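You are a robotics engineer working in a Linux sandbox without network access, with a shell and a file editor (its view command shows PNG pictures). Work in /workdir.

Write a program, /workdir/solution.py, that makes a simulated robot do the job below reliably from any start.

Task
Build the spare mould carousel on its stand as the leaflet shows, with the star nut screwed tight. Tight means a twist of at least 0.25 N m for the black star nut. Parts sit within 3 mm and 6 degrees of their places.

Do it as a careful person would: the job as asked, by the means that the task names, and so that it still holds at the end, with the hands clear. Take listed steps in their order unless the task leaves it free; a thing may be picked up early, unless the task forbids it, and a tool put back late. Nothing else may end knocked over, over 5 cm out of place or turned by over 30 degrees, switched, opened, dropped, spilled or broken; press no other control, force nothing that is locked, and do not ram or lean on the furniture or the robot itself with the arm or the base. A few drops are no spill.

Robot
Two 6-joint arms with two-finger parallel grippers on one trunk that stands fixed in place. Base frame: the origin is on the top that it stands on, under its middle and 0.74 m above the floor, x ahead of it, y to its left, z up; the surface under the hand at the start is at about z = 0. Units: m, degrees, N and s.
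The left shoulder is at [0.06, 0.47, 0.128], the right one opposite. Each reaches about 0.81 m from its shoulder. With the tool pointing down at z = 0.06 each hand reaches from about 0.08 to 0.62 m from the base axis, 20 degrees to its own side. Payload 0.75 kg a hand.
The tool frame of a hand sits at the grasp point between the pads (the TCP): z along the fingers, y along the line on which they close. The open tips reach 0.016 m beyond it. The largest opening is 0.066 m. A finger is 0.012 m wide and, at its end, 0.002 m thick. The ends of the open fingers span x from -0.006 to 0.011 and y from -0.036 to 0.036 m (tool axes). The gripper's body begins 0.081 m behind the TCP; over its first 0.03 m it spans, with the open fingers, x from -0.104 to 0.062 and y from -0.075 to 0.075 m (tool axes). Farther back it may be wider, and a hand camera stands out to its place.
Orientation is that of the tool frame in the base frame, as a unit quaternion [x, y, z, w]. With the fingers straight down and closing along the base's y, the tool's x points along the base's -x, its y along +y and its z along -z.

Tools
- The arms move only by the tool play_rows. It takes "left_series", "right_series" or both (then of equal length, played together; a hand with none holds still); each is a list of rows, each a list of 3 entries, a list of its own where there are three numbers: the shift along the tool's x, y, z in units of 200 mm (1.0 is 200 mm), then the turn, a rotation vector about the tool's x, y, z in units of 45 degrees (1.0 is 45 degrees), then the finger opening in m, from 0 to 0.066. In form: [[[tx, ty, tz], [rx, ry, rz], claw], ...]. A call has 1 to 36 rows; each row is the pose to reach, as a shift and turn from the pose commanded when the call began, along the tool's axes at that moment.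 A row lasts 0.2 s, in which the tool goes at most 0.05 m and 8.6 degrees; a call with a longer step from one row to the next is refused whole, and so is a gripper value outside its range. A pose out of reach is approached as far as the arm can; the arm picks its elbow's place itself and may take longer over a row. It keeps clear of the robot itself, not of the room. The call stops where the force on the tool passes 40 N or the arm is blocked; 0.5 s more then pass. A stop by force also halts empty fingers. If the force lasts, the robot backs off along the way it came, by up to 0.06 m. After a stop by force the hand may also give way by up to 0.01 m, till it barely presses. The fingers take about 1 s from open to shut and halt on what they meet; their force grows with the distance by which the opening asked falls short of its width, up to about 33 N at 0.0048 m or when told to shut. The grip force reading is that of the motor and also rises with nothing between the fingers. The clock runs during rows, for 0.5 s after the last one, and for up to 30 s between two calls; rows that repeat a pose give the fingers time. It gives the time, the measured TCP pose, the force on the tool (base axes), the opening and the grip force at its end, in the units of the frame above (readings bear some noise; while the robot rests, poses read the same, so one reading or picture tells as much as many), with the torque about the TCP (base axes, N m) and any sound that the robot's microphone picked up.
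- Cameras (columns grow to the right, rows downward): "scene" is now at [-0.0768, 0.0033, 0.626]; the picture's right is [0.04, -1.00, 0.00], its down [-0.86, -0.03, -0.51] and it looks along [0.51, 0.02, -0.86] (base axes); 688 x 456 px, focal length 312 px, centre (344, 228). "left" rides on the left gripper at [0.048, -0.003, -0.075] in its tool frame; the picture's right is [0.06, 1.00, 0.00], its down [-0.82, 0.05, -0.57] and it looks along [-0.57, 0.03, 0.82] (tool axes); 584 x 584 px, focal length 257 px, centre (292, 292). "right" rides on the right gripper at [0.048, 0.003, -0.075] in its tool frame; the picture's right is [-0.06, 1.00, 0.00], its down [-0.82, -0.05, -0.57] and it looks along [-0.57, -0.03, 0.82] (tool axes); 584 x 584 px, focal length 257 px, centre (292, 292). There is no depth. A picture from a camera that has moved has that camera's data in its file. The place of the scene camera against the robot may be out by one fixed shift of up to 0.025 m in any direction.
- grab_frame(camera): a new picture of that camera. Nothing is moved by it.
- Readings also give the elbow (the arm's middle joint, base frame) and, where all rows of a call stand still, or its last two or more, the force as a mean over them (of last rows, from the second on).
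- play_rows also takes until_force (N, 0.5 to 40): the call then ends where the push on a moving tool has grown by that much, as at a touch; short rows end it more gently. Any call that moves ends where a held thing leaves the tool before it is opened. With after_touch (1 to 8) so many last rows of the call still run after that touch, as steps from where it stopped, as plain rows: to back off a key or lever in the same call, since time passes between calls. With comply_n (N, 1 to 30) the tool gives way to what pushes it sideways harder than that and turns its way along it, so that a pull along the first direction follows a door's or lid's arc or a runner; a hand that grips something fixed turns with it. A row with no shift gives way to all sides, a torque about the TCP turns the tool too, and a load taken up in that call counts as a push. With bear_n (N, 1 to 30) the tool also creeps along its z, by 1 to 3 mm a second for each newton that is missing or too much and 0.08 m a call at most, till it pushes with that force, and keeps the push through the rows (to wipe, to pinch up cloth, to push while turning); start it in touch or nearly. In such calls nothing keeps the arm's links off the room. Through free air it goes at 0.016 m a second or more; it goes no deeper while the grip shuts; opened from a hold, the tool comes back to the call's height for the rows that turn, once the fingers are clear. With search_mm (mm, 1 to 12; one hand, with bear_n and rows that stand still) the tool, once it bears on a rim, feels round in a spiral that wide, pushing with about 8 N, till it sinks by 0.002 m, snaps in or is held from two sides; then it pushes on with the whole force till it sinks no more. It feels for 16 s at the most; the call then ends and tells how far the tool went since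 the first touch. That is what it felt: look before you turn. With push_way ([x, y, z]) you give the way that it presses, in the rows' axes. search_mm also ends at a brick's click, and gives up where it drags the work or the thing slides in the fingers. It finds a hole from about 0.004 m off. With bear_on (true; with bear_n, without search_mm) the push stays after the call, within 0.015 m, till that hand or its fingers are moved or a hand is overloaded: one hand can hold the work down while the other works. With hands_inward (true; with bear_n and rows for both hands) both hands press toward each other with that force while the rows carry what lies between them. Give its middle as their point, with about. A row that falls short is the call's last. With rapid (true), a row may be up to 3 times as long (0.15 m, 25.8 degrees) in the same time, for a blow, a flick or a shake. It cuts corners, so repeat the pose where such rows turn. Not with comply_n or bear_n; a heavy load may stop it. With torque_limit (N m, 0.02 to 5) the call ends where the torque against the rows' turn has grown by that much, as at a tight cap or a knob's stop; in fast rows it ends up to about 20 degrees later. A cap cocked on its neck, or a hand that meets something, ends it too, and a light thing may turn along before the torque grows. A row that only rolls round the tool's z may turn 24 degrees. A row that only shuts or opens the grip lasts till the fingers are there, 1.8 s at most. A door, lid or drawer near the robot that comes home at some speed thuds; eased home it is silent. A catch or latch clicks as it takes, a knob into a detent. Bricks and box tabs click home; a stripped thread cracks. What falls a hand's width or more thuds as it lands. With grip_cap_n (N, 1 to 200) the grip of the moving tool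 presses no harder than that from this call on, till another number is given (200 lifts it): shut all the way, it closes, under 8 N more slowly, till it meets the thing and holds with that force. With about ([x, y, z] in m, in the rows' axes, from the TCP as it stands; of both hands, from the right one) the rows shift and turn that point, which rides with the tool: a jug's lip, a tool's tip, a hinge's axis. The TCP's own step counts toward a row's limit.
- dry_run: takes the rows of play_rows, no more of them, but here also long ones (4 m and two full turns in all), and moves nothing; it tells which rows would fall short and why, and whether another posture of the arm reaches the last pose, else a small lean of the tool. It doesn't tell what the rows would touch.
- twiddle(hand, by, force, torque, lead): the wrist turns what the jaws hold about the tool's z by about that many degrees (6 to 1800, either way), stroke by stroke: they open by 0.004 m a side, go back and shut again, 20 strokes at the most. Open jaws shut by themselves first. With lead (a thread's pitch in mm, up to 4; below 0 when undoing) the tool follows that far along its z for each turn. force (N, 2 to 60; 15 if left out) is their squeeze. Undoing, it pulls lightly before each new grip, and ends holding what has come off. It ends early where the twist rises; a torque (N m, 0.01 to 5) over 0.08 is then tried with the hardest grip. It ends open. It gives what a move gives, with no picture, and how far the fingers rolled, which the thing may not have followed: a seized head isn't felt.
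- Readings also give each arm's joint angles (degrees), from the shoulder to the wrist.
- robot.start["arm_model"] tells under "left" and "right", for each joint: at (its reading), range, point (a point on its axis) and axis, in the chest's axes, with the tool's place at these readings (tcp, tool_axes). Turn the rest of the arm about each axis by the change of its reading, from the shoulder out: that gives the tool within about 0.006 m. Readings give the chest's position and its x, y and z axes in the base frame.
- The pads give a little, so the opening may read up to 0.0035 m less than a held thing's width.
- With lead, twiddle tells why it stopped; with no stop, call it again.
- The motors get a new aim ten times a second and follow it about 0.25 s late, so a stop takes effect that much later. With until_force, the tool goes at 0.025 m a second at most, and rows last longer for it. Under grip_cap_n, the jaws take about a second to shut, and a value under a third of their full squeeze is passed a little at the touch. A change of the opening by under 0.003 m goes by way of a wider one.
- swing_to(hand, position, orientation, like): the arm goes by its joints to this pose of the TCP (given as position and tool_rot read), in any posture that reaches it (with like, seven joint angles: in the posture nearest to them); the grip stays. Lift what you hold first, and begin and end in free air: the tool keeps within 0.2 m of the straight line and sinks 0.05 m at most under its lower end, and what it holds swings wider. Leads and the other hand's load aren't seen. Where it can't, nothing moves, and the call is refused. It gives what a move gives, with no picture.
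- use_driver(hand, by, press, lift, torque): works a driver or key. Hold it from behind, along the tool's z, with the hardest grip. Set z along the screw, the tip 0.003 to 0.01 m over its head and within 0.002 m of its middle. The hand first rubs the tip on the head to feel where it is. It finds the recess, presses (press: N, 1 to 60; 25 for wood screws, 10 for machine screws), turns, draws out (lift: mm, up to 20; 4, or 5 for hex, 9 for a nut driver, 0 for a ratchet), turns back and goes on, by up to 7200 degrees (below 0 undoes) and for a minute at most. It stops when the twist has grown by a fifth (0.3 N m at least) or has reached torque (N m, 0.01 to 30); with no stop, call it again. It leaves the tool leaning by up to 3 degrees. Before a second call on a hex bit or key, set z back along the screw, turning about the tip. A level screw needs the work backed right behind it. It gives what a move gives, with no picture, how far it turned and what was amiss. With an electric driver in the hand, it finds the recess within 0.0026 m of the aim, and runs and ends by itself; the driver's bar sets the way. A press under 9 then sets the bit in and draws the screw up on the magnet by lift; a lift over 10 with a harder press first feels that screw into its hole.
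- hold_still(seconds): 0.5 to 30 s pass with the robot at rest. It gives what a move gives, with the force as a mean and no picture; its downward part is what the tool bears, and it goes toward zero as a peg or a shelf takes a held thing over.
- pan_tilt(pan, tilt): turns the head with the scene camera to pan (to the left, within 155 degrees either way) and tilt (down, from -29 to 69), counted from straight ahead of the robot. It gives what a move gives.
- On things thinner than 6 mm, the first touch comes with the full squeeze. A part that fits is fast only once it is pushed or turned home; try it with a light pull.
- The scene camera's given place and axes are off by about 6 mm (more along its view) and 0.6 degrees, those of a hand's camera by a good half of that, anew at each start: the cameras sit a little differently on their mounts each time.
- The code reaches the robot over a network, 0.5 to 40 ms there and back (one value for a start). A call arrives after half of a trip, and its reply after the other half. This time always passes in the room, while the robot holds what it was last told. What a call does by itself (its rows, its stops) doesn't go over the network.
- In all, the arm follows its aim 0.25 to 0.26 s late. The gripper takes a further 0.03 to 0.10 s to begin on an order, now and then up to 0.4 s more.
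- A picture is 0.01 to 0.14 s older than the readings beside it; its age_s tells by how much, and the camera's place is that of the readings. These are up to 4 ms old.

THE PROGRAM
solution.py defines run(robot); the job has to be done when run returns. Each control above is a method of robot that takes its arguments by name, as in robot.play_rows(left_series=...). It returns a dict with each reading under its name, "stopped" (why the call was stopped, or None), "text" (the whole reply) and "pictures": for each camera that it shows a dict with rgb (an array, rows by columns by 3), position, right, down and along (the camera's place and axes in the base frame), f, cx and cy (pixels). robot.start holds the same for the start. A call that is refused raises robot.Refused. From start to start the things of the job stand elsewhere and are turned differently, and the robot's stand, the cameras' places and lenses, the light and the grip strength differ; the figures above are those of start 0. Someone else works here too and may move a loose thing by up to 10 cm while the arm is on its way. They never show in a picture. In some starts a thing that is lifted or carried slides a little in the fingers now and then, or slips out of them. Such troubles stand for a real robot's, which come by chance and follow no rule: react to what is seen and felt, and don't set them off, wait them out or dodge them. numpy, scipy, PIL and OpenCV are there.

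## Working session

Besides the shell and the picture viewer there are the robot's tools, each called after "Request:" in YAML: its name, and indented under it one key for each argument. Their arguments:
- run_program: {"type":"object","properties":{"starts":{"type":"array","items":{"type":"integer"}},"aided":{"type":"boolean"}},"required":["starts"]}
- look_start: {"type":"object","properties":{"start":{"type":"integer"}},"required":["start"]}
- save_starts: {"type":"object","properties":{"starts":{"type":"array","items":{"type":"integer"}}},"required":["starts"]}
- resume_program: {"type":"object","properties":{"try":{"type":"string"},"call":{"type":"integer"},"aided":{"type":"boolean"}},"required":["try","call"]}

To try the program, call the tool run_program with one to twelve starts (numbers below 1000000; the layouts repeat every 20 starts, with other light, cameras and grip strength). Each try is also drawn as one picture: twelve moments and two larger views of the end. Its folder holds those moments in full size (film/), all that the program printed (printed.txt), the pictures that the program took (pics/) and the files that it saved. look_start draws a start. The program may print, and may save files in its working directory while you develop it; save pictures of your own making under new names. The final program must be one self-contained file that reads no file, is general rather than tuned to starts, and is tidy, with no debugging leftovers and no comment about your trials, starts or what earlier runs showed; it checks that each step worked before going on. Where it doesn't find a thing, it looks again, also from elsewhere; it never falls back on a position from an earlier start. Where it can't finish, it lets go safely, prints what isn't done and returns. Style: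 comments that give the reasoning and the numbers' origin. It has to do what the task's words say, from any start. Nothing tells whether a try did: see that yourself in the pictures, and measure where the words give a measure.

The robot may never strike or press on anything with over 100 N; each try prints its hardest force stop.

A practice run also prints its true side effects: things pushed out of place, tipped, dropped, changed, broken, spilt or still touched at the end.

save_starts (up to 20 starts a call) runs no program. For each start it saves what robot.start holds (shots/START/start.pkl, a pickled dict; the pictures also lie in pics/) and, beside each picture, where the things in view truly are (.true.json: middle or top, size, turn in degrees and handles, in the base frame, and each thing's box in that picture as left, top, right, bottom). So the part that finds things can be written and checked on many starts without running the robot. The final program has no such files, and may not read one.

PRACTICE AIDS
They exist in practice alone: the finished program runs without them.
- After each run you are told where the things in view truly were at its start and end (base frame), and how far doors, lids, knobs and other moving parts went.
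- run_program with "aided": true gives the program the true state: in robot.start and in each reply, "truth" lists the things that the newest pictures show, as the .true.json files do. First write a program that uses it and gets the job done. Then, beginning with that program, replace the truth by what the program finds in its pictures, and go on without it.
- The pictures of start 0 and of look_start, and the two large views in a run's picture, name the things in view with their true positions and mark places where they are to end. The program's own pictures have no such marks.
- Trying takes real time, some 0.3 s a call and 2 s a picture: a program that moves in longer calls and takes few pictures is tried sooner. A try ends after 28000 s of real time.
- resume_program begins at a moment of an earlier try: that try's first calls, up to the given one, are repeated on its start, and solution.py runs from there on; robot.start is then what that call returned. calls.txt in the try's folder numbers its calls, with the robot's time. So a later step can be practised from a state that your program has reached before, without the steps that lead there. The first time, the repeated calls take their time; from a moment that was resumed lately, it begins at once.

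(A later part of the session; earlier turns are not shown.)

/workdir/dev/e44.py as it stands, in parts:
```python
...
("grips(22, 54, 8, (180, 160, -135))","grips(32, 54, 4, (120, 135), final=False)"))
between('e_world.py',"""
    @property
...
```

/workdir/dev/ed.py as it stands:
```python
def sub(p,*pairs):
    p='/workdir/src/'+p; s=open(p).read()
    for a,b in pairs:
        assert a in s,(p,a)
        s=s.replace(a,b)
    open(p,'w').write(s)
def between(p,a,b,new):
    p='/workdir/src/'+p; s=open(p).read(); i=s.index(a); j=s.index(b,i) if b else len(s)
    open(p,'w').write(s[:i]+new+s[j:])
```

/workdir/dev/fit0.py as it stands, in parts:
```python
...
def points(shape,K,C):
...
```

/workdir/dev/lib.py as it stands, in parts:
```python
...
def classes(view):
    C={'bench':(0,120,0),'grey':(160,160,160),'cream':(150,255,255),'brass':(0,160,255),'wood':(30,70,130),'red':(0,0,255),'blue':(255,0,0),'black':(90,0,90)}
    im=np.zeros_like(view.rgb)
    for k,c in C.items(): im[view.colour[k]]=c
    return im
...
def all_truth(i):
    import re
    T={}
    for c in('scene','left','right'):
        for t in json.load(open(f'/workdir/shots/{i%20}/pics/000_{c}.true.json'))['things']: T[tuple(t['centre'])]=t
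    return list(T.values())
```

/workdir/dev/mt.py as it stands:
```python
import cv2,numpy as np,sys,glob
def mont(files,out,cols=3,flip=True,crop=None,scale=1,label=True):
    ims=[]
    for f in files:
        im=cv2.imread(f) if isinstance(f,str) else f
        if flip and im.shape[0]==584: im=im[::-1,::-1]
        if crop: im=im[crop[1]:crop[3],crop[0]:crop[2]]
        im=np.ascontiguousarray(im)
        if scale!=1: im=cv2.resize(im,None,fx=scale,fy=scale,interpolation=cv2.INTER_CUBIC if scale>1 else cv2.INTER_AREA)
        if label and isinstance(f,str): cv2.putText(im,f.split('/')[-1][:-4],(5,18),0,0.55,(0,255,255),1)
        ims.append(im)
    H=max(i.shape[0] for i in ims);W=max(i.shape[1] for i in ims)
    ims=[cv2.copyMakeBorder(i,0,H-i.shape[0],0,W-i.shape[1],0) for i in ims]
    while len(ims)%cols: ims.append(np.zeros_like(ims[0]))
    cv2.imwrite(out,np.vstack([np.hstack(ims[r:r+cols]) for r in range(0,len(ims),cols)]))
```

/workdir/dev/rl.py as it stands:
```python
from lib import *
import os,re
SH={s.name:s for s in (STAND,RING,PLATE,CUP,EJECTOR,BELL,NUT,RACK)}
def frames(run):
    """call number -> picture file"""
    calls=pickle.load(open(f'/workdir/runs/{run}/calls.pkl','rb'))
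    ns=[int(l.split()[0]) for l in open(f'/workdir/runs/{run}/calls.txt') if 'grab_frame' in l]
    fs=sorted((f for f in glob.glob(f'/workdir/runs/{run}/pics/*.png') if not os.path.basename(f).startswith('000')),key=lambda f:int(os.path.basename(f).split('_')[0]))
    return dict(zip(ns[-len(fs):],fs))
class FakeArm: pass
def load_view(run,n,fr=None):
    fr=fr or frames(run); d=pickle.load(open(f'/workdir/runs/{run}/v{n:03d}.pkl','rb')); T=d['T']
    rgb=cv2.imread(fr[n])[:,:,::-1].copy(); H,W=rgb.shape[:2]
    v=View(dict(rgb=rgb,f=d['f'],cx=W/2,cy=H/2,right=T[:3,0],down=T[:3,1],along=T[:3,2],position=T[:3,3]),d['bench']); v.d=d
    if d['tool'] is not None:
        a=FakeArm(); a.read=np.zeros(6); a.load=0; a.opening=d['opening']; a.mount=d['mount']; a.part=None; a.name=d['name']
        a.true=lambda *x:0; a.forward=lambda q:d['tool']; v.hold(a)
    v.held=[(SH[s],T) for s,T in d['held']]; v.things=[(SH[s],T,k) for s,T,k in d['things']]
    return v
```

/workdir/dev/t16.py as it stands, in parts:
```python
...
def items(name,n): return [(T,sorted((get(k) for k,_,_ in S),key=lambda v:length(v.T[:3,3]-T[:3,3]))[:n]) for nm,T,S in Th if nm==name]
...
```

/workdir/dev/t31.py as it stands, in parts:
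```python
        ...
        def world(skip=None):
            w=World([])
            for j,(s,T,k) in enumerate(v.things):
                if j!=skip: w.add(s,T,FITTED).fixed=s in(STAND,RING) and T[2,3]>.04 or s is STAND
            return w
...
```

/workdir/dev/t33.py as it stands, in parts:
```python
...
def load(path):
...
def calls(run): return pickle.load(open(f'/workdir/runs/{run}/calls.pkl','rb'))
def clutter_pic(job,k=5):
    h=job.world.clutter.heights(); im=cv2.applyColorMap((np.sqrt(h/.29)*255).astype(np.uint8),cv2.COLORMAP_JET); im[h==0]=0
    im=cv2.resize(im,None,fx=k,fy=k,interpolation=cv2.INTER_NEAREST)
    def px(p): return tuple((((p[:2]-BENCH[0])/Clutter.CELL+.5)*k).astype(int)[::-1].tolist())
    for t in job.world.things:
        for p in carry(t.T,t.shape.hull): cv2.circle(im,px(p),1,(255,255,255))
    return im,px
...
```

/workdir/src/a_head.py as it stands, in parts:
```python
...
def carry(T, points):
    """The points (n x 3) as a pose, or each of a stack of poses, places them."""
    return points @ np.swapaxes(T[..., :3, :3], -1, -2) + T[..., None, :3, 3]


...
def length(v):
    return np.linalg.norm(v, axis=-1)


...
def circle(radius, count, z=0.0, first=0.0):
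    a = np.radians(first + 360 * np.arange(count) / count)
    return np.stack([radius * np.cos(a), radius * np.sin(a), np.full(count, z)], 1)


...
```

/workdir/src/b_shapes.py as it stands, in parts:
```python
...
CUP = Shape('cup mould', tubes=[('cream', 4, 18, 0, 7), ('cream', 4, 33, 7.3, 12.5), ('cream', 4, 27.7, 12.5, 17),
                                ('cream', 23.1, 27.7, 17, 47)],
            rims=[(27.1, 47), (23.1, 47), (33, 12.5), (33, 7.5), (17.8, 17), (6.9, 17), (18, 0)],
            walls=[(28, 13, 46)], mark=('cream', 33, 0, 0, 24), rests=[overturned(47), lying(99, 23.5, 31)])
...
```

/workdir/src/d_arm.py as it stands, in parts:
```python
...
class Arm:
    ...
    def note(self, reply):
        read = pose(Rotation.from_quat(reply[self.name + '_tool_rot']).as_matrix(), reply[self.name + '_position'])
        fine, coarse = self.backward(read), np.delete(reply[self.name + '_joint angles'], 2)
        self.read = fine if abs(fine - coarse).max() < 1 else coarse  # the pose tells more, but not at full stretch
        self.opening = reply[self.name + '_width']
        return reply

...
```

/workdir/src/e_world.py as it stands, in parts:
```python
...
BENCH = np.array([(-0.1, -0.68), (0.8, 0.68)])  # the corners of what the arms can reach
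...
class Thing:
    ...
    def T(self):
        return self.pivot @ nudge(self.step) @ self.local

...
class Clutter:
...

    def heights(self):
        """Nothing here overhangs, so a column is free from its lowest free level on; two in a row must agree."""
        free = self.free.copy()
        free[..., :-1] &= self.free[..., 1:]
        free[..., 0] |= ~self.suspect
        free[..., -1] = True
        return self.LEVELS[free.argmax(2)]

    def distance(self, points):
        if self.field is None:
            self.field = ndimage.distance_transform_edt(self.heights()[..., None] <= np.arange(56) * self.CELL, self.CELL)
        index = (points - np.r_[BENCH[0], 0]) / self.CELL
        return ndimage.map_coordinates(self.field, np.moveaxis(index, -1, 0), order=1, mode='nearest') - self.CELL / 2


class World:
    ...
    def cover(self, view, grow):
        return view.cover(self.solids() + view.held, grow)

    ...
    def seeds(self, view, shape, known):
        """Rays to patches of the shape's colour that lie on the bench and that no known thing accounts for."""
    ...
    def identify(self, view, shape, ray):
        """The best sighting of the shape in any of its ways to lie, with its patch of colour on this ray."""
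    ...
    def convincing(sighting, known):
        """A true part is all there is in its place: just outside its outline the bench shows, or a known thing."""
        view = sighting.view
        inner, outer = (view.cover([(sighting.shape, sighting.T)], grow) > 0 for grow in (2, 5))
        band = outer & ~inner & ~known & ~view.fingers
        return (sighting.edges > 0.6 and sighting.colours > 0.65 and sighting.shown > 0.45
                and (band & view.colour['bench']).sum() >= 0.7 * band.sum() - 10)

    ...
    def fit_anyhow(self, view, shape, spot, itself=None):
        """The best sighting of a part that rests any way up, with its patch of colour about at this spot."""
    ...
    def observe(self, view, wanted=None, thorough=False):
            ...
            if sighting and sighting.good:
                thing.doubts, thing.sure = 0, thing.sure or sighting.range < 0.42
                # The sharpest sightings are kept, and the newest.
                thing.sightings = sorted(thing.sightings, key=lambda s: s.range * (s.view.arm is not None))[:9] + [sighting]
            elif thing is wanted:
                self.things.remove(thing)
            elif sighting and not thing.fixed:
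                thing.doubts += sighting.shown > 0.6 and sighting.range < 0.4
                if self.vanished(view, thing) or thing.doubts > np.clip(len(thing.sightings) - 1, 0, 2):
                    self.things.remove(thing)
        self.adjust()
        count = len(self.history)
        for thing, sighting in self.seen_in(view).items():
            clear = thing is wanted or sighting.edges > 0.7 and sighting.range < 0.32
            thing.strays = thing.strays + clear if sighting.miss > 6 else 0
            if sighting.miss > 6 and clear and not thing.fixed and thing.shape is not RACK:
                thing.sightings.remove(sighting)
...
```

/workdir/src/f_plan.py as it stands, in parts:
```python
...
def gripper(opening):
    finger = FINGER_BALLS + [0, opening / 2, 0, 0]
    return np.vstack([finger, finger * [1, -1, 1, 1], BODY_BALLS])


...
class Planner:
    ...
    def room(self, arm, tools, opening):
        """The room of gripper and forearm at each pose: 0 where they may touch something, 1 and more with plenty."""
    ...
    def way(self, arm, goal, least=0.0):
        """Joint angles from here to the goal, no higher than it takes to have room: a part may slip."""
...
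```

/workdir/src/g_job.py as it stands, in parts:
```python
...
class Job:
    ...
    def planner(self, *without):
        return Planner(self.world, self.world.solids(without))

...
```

```bash
cd /workdir/dev && python3 -c "
from mt import mont
R='/workdir/runs/021_start85/'
mont([R+'o%03d.jpg'%n for n in (41,81,87,93,113,115)],'/workdir/view/a.png',3,scale=0.8)
mont([R+'o%03d.jpg'%n for n in (48,123,251)],'/workdir/view/b.png',2)
"
```

```text
(no output)
```

View /workdir/view/a.png

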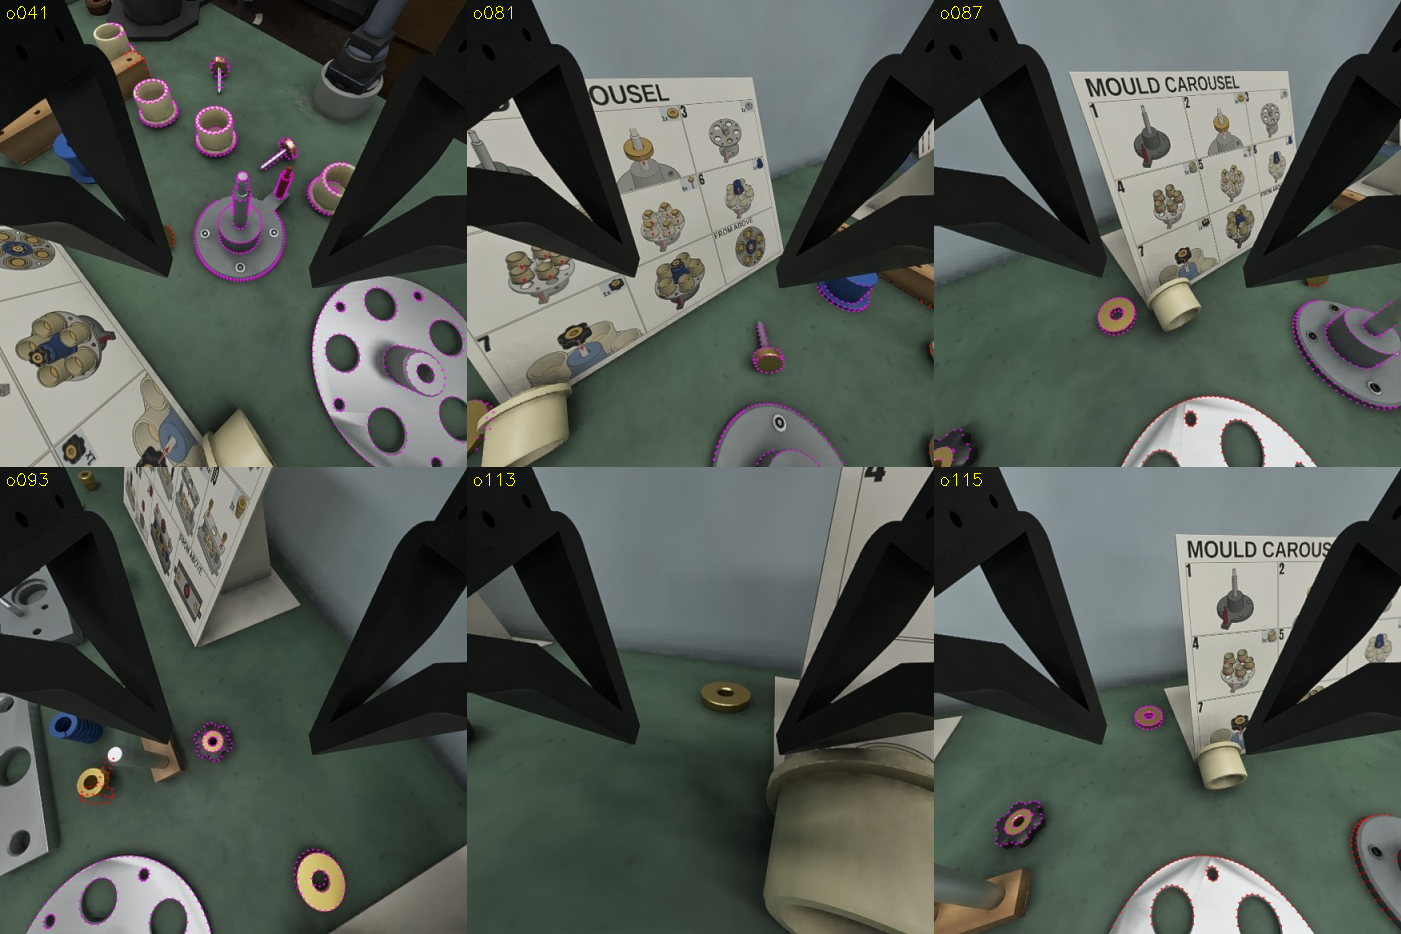

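View /workdir/view/b.png

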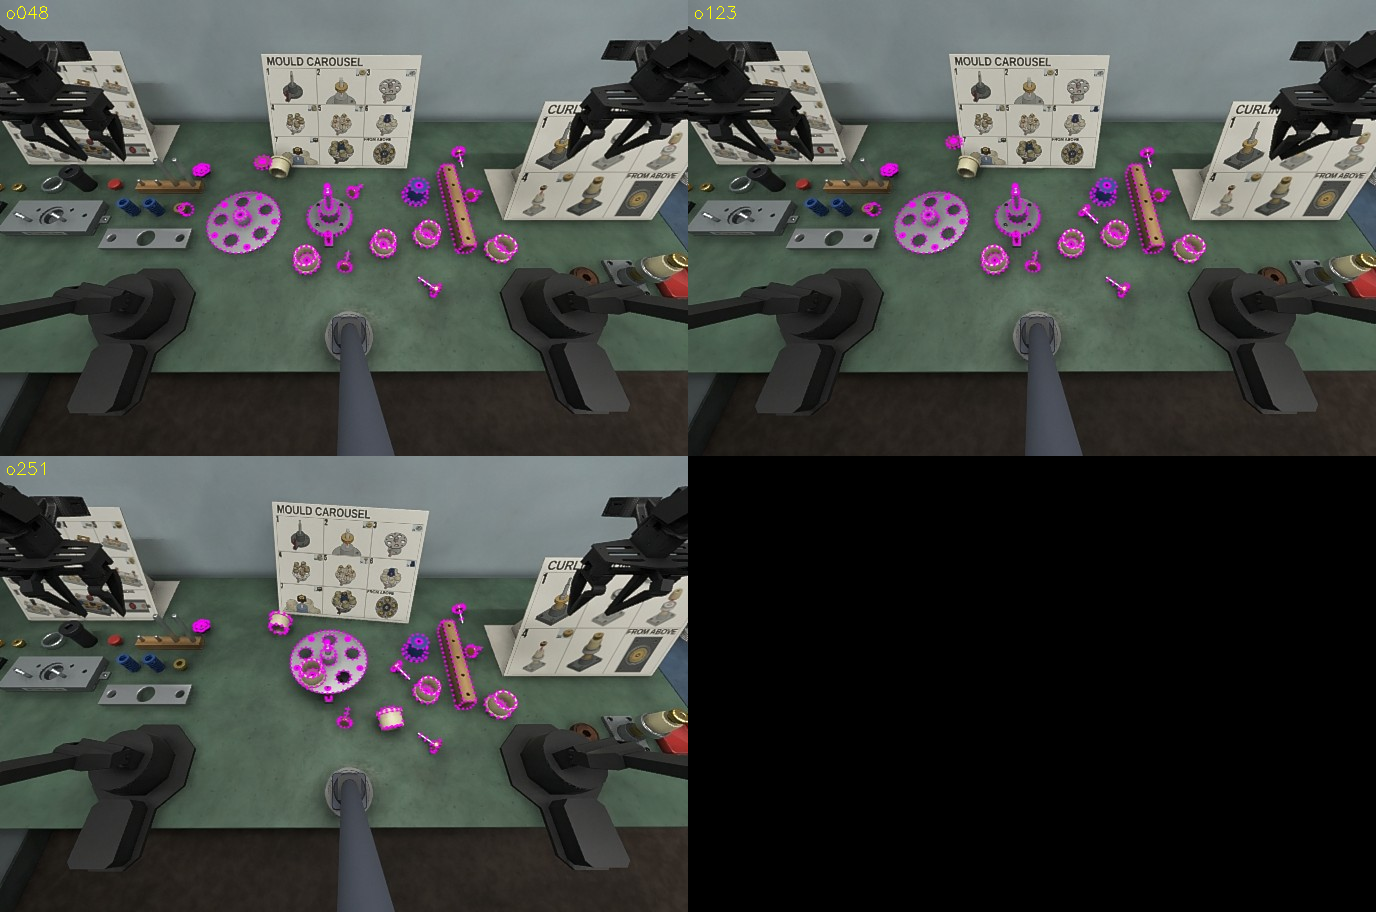

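```bash
cd /workdir/dev && cat > t51.py <<'E'
from t33 import *
np.set_printoptions(precision=3,suppress=True)
R=sys.argv[1]; last={}
for i,(n,k,r) in enumerate(calls(R),1):
    for t in r.get('truth') or []:
        nm=t.get('name') or t.get('what')
        if any(w in nm for w in sys.argv[2:]):
            c=np.array(t['centre']); key=(nm,round(c[1]*2.5))
            if key not in last or length(last[key]-c)>.002: print(i,n,nm,c,{a:b for a,b in t.items() if a in('turn','turn_deg','yaw','size')}); last[key]=c
E
python3 t51.py 021_start85 leaflet card sheet; python3 -c "
import pickle
c=pickle.load(open('/workdir/runs/021_start85/calls.pkl','rb'))
print([ (t.get('name'),t['centre']) for t in c[47][2]['truth']]); print(c[47][2]['truth'][0])"
```

```text
1 swing_to carousel leaflet [0.6   0.017 0.133] {'size': [0.42, 0.193, 0.265], 'yaw': -91.0}
7 play_rows curling punch leaflet [ 0.404 -0.65   0.133] {'size': [0.42, 0.193, 0.265], 'yaw': -90.0}
166 play_rows carousel leaflet [0.601 0.012 0.133] {'size': [0.42, 0.193, 0.265], 'yaw': -91.0}
168 play_rows carousel leaflet [0.604 0.009 0.133] {'size': [0.42, 0.193, 0.265], 'yaw': -92.0}
170 play_rows carousel leaflet [0.622 0.001 0.133] {'size': [0.42, 0.193, 0.265], 'yaw': -96.0}
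[('brass thrust ring', [0.527, 0.271, 0.005]), ('index plate', [0.305, 0.289, 0.019]), ('nylon cup mould', [0.226, -0.093, 0.024]), ('brass ejector', [0.188, 0.003, 0.011]), ('nylon cup mould', [0.211, -0.393, 0.024]), ('brass ejector', [0.535, -0.369, 0.011]), ('nylon cup mould', [0.253, -0.211, 0.024]), ('brass ejector', [0.121, -0.193, 0.011]), ('nylon cup mould', [0.181, 0.104, 0.024]), ('brass ejector', [0.414, -0.032, 0.011]), ('nylon cup mould', [0.484, 0.206, 0.031]), ('brass ejector', [0.396, -0.385, 0.011]), ('blue clamp bell', [0.396, -0.204, 0.025]), ('black star nut', [0.484, 0.452, 0.01]), ('guide pillar', [0.42, 0.455, 0.066]), ('guide pillar', [0.42, 0.505, 0.066])]
{'name': 'brass thrust ring', 'centre': [0.527, 0.271, 0.005], 'size': [0.05, 0.05, 0.01], 'yaw': -85.0, 'tilt': 0, 'foot_top_z': [0.0, 0.01]}
```

```bash
cd /workdir/dev && python3 -c "
from mt import mont
R='/workdir/runs/021_start85/'
mont([R+'o%03d.jpg'%n for n in (167,179)],'/workdir/view/a.png',2,scale=1)
"; ls ../runs/021_start85/film ../runs/021_start85/s1*.pkl; cat > t52.py <<'E'
from t33 import *
np.set_printoptions(precision=3,suppress=True)
job=load('021_start85/s165.pkl'); im,px=clutter_pic(job); arm=job.arms[0]
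for i,(n,k,r) in enumerate(calls('021_start85'),1):
    if 165<i<178 and 'left_position' in r:
        arm.note(r); t=arm.tool; print(i,n,t[:3,3],t[:3,2],t[:3,1],arm.opening,r['left_wrist_force'],job.planner().room(arm,t[None],arm.opening))
        if i in(166,170):
            b=gripper(arm.opening)
            for p,rr in zip(carry(t,b[:,:3]),b[:,3]): cv2.circle(im,px(p),int(rr/.008*5),(255,0,255) if i==166 else (255,255,255))
cv2.imwrite('/workdir/view/b.png',im[::-1,::-1])
h=job.world.clutter.heights()
np.set_printoptions(linewidth=250)
x,y=(np.arange(a,b,.008) for a,b in BENCH.T)
I=(x>.47)&(x<.72); J=(y>.17)&(y<.3); print(y[J]); 
for xx,row in zip(x[I],h[I][:,J]): print('%.3f'%xx,(row*1e3).astype(int))
E
python3 t52.py
```

```text
../runs/021_start85/s110.pkl
../runs/021_start85/s113.pkl
../runs/021_start85/s165.pkl
../runs/021_start85/s195.pkl

../runs/021_start85/film:
00_0s.png
01_40s.png
02_100s.png
03_153s.png
04_239s.png
05_347s.png
06_552s.png
07_767s.png
08_1003s.png
09_1174s.png
10_1383s.png
11_1569s.png
166 play_rows [0.608 0.276 0.063] [ 0.425 -0.038 -0.904] [ 0.079  0.997 -0.005] 0.0657 [-4.7, 2.3, -1.3] [0.596]
168 play_rows [0.611 0.274 0.058] [ 0.431 -0.036 -0.902] [0.087 0.996 0.001] 0.0657 [-6.3, 4.2, 1.4] [0.458]
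169 play_rows [0.61  0.274 0.057] [ 0.425 -0.04  -0.904] [ 0.09   0.996 -0.002] 0.0657 [-2.3, 1.7, 0.9] [0.457]
170 play_rows [0.625 0.269 0.022] [ 0.425 -0.039 -0.904] [0.094 0.996 0.001] 0.0658 [-6.5, 1.4, 0.6] [0.116]
171 play_rows [0.625 0.269 0.021] [ 0.422 -0.042 -0.906] [0.098 0.995 0.   ] 0.0658 [-6.5, 2.7, 2.1] [0.126]
172 play_rows [0.625 0.269 0.021] [ 0.422 -0.04  -0.906] [0.098 0.995 0.002] 0.0657 [-5.1, 1.9, -0.5] [0.121]
173 play_rows [0.625 0.27  0.021] [ 0.425 -0.037 -0.904] [0.093 0.996 0.003] 0.0657 [-7.0, 2.9, 1.0] [0.198]
174 play_rows [0.625 0.27  0.021] [ 0.424 -0.037 -0.905] [0.093 0.996 0.003] 0.0657 [-6.1, 1.8, 0.5] [0.201]
175 play_rows [0.626 0.271 0.022] [ 0.424 -0.039 -0.905] [0.094 0.996 0.001] 0.0657 [-6.0, 2.0, 0.4] [0.213]
176 play_rows [0.626 0.274 0.022] [ 0.422 -0.035 -0.906] [0.086 0.996 0.001] 0.049 [-7.4, 3.3, 0.4] [-0.402]
177 play_rows [0.625 0.275 0.052] [ 0.409 -0.028 -0.912] [0.085 0.996 0.007] 0.049 [3.4, -1.8, -4.8] [0.397]
[0.176 0.184 0.192 0.2   0.208 0.216 0.224 0.232 0.24  0.248 0.256 0.264 0.272 0.28  0.288 0.296]
0.476 [0 0 0 0 0 0 0 0 0 0 0 0 0 0 0 0]
0.484 [0 0 0 0 0 0 0 0 0 0 0 0 0 0 0 0]
0.492 [0 0 0 0 0 0 0 0 0 0 0 0 0 0 0 0]
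0.500 [0 0 0 0 0 0 0 0 0 0 0 0 0 0 0 0]
0.508 [ 0 20  0  0  0  0  0  0  0  0  0  0  0  0  0  0]
0.516 [20 35 20 20 10 10  0  0  0  0  0  0  0  0  0  0]
0.524 [35 20 20 20 10 10  0  0  0  0  0  0  0  0  0  0]
0.532 [35 20 20 20 10 10  0  0  0  0  0  0  0  0  0  0]
0.540 [35 20 20 20 10 10  0  0  0  0  0  0  0  0  0  0]
0.548 [35 35 20 20 10 10 10  0  0  0  0  0  0  0  0  0]
0.556 [35 35 35 20 20 10 10  0  0  0  0  0  0  0  0  0]
0.564 [35 35 35 20 20 20 20  0  0  0  0  0  0  0  0  0]
0.572 [35 20 20 20 20 20 10  0  0  0  0  0  0  0  0  0]
0.580 [35 20 20 20 20 10  0  0  0  0  0  0  0  0  0  0]
0.588 [35 20 20 10 10 10 10  0  0  0  0  0  0  0  0  0]
0.596 [35 20 20 10 10 10  0  0  0  0  0  0  0  0  0  0]
0.604 [290  35  20  10  10   0   0   0   0   0   0   0   0   0   0   0]
0.612 [290 290 290  20  10   0   0   0   0   0   0   0   0   0   0   0]
0.620 [290 290 290 290  10   0   0   0   0   0   0   0   0   0   0   0]
0.628 [290 290 290  50  50  10   0   0   0   0   0   0   0   0   0   0]
0.636 [290 290  50  50  50  35   0   0   0   0   0   0   0   0   0   0]
0.644 [290 290 290 290 290 290 290   0   0   0   0   0   0   0   0   0]
0.652 [50 50 35 35 35 35 35  0  0  0  0  0  0  0  0  0]
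0.660 [35 35 35 35 35 35 35  0  0  0  0  0  0  0  0  0]
0.668 [35 35 35 35 35 35 35  0  0  0  0  0  0  0  0  0]
0.676 [35 35 35 35 20 35 35  0  0  0  0  0  0  0  0  0]
0.684 [20 20 20 20 20 20 20  0  0  0  0  0  0  0  0  0]
0.692 [20 20 20 20 20 20 20  0  0  0  0  0  0  0  0  0]
0.700 [20 20 20 20 20 20 20  0  0  0  0  0  0  0  0  0]
0.708 [10 10 10 10 10 10  0  0  0  0  0  0  0  0  0  0]
0.716 [0 0 0 0 0 0 0 0 0 0 0 0 0 0 0 0]
```

View /workdir/view/b.png

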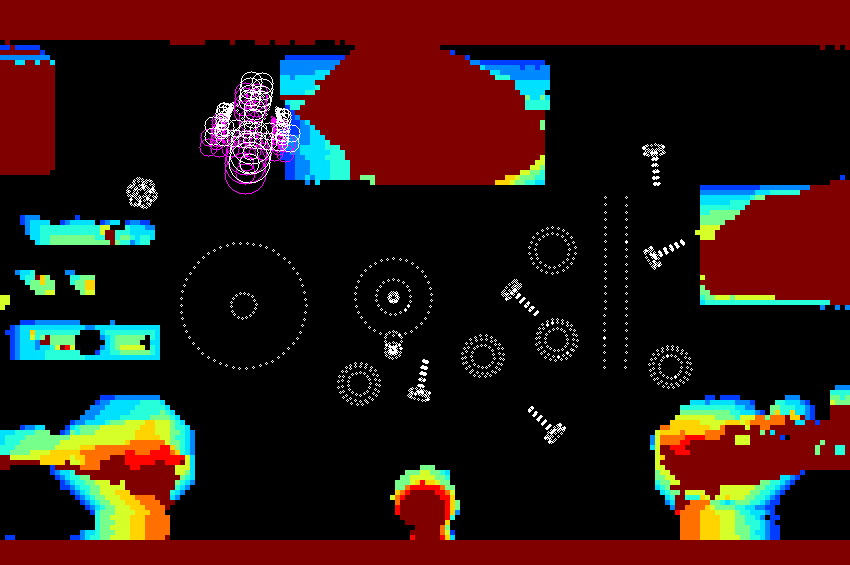

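View /workdir/view/a.png

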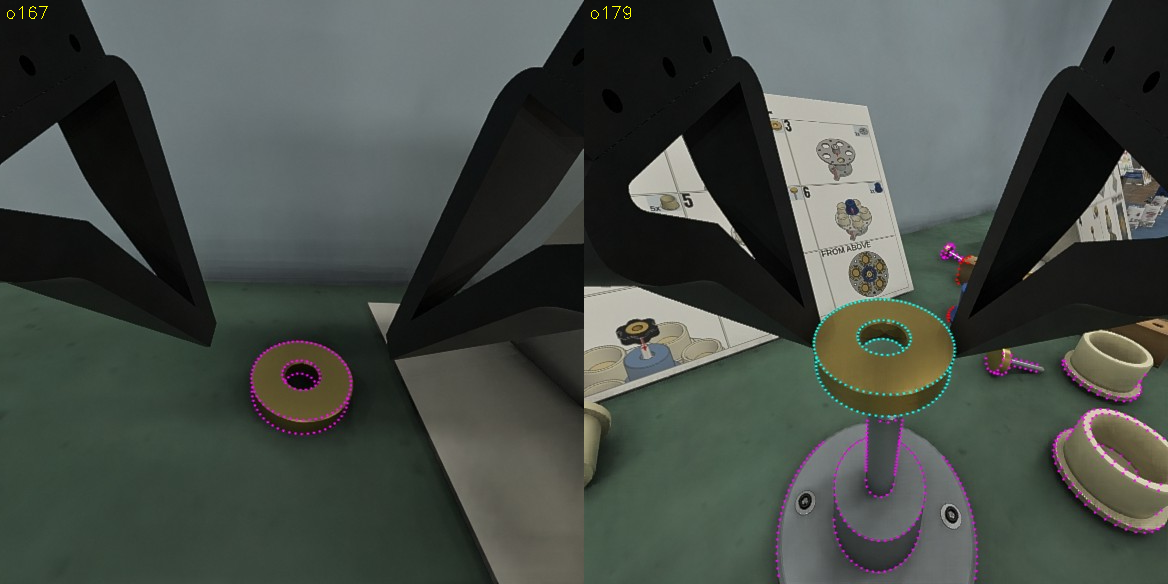

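```bash
cd /workdir/dev && cat > t53.py <<'E'
from t33 import *
np.set_printoptions(precision=3,suppress=True)
R='021_start85'; fr=frames(R)
v=load_view(R,48,fr)
for uv,z in(((262,55),.265),((421,56),.265),((270,165),0),((408,168),0),((543,101),.265),((503,219),0)):
    ray=v.T[:3,:3]@np.r_[(np.array(uv)-v.centre)/v.f,1]; e=v.T[:3,3]; print(uv,e+ray*(z-e[2])/ray[2])
job=load(R+'/s113.pkl'); w=job.world
for n in(48,81,87,115,123):
    v=load_view(R,n,fr); known=w.cover(v,2)>0
    print(n,'seeds',[(v.T[:3,3]+r).round(2).tolist() for r in w.seeds(v,CUP,known)])
    for ray in w.seeds(v,CUP,known):
        s=w.identify(v,CUP,ray)
        if s:
            inner, outer = (v.cover([(CUP, s.T)], grow) > 0 for grow in (2, 5)); band = outer & ~inner & ~known & ~v.fingers
            print('   ',s.middle,s.T[:3,2],'%.2f %.2f %.2f band %.2f'%(s.edges,s.colours,s.shown,(band&v.colour['bench']).sum()/band.sum()))
    s=w.fit_anyhow(v,CUP,np.array([.484,.206,.031]))
    if s:
        inner, outer = (v.cover([(CUP, s.T)], grow) > 0 for grow in (2, 5)); band = outer & ~inner & ~known & ~v.fingers
        print('  any',s.middle,s.T[:3,2],'%.2f %.2f %.2f band %.2f'%(s.edges,s.colours,s.shown,(band&v.colour['bench']).sum()/band.sum()))
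mont([classes(load_view(R,n,fr)) for n in(87,115,48)],'/workdir/view/a.png',3,scale=.8)
E
python3 t53.py; for i in $(seq 0 19); do python3 -c "
from lib import *
print($i,[(t['name'][:8],t['centre'][:2],t['yaw']) for t in all_truth($i) if 'leaflet' in t['name']])"; done
```

```text
(262, 55) [0.657 0.217 0.265]
(421, 56) [ 0.651 -0.199  0.265]
(270, 165) [0.524 0.243 0.   ]
(408, 168) [ 0.508 -0.204  0.   ]
(543, 101) [ 0.46  -0.443  0.265]
(503, 219) [ 0.313 -0.45   0.   ]
48 seeds [[0.5, 0.2, 0.02], [0.52, 0.12, 0.02], [0.45, 0.52, 0.02], [0.44, 0.46, 0.02], [0.4, -0.02, 0.02]]
    [0.488 0.201 0.033] [-0.972  0.177 -0.153] 0.92 1.00 0.98 band 0.54
    [0.519 0.116 0.022] [-0.002  0.024 -1.   ] 0.55 0.26 1.00 band 0.36
  any [0.487 0.2   0.035] [-0.973  0.127 -0.192] 0.95 0.96 1.00 band 0.54
81 seeds [[0.5, 0.2, 0.02]]
    [0.49  0.202 0.031] [-0.981  0.131 -0.142] 0.90 0.97 0.80 band 0.34
  any [0.479 0.202 0.034] [ 0.955 -0.174  0.241] 0.71 0.85 0.65 band 0.33
87 seeds [[0.5, 0.2, 0.02]]
    [0.49  0.202 0.031] [-0.98   0.135 -0.145] 0.89 0.95 1.00 band 0.59
  any [0.49  0.202 0.031] [-0.98   0.138 -0.145] 0.87 0.95 1.00 band 0.59
115 seeds [[0.5, 0.2, 0.02]]
    [0.489 0.202 0.032] [-0.981  0.127 -0.148] 0.86 0.97 1.00 band 0.57
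  any [0.484 0.202 0.031] [ 0.926 -0.025  0.376] 0.74 0.94 0.99 band 0.51
123 seeds [[0.5, 0.2, 0.02], [0.45, 0.52, 0.02], [0.44, 0.47, 0.02], [0.62, 0.26, 0.02]]
    [0.49  0.202 0.032] [-0.982  0.091 -0.166] 0.92 0.97 1.00 band 0.67
  any [0.488 0.201 0.034] [-0.969  0.134 -0.207] 0.89 0.97 1.00 band 0.67
0 [('carousel', [0.615, 0.04], -91.0)]
1 [('carousel', [0.622, 0.054], -90.0)]
2 [('carousel', [0.614, 0.05], -90.0)]
3 []
4 []
5 [('carousel', [0.6, 0.018], -91.0)]
6 [('carousel', [0.615, 0.045], -89.0)]
7 [('carousel', [0.616, 0.084], -89.0)]
8 [('carousel', [0.61, 0.053], -91.0)]
9 [('curling ', [0.404, -0.65], -90.0), ('carousel', [0.603, 0.036], -91.0)]
10 []
11 [('carousel', [0.59, 0.103], -88.0)]
12 []
13 [('carousel', [0.614, 0.0], -90.0)]
14 [('carousel', [0.614, 0.05], -90.0)]
15 []
16 [('carousel', [0.619, 0.078], -89.0)]
17 [('carousel', [0.614, 0.05], -90.0), ('curling ', [0.404, -0.65], -90.0)]
18 []
19 [('carousel', [0.614, 0.05], -90.0)]
```

View /workdir/view/a.png

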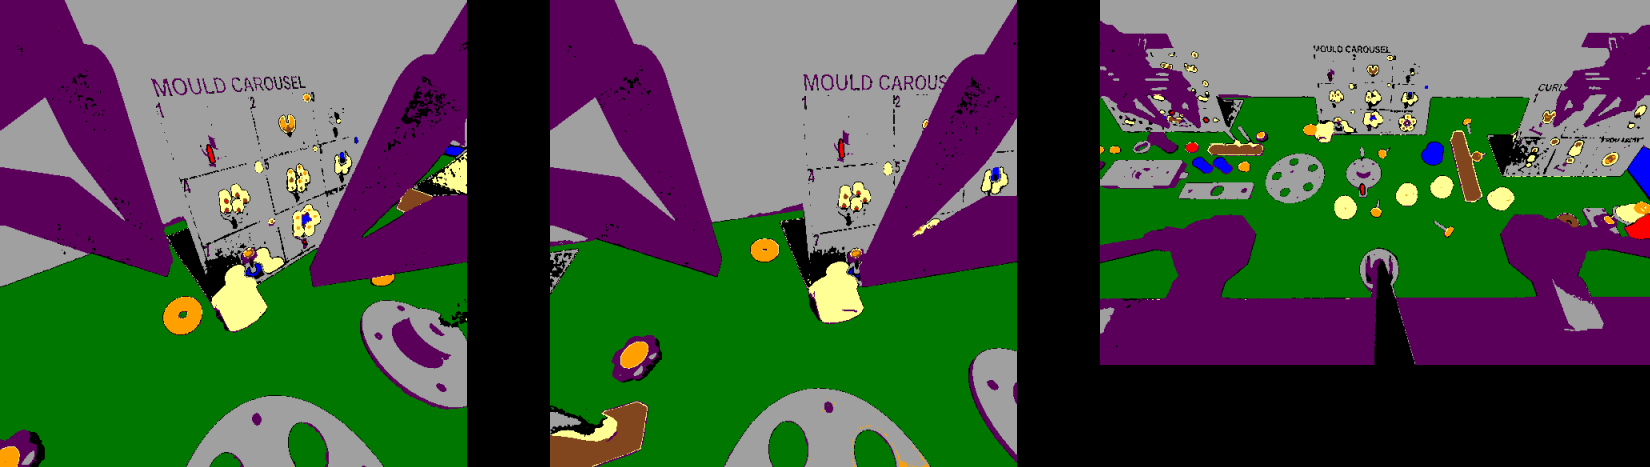

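```bash
cd /workdir/dev && cp -r ../src ../src_021 && python3 - <<'E'
from ed import *
between('e_world.py','    def heights(self):','    def distance(self, points):','''    def heights(self):
        """A column is free from its lowest free level on; two in a row must agree."""
        free = self.free.copy()
        free[..., :-1] &= self.free[..., 1:]
        free[..., 0] |= ~self.suspect
        free[..., -1] = True
        heights = self.LEVELS[free.argmax(2)]
        # Only the leaflets overhang, and they are too thin to be found that way. Each faces the robot and leans back
        # at 60 degrees over a foot 0.19 m deep; ahead of the arms' feet, nothing else covers 0.16 x 0.1 m.
        feet = ndimage.binary_opening((heights > 0) & (self.points[..., 0, 0] > 0.25), np.ones((20, 12)))
        feet = ndimage.binary_dilation(feet, np.ones((3, 3)))
        return np.where(feet, np.minimum(np.cumsum(feet, 0) * self.CELL * np.sqrt(3), self.LEVELS[-1]), heights)

''')
sub('e_world.py',('''        """A true part is all there is in its place: just outside its outline the bench shows, or a known thing."""
''','''        """A true part is all there is in its place: just outside its outline the bench shows, or a known thing.
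        One that fits very well may also lie against something."""
'''),
('''(band & view.colour['bench']).sum() >= 0.7 * band.sum() - 10)''','''(band & view.colour['bench']).sum() >= needed * band.sum() - 10)'''),
('''        return (sighting.edges > 0.6 and sighting.colours > 0.65''','''        needed = np.interp(sighting.merit, [1.15, 1.3], [0.7, 0.3])
        return (sighting.edges > 0.6 and sighting.colours > 0.65'''),
('thing.doubts > np.clip(len(thing.sightings) - 1, 0, 2)','thing.doubts > np.clip(len(thing.sightings) - 1, thing.expected, 2)'))
E
cat > t54.py <<'E'
from t33 import *
ims=[]
for p in ('021_start85/s165.pkl','021_start115/s026.pkl','021_start118/s026.pkl','021_start104/s026.pkl','021_start89/s026.pkl','021_start90/s026.pkl'):
    import glob
    fs=glob.glob('/workdir/runs/'+p) or sorted(glob.glob('/workdir/runs/'+p.split('/')[0]+'/s*.pkl'))
    im,px=clutter_pic(load(fs[0].split('runs/')[1]),4); ims.append(np.ascontiguousarray(im[::-1,::-1]))
mont(ims,'/workdir/view/a.png',2)
E
python3 t54.py
```

```text
(no output)
```

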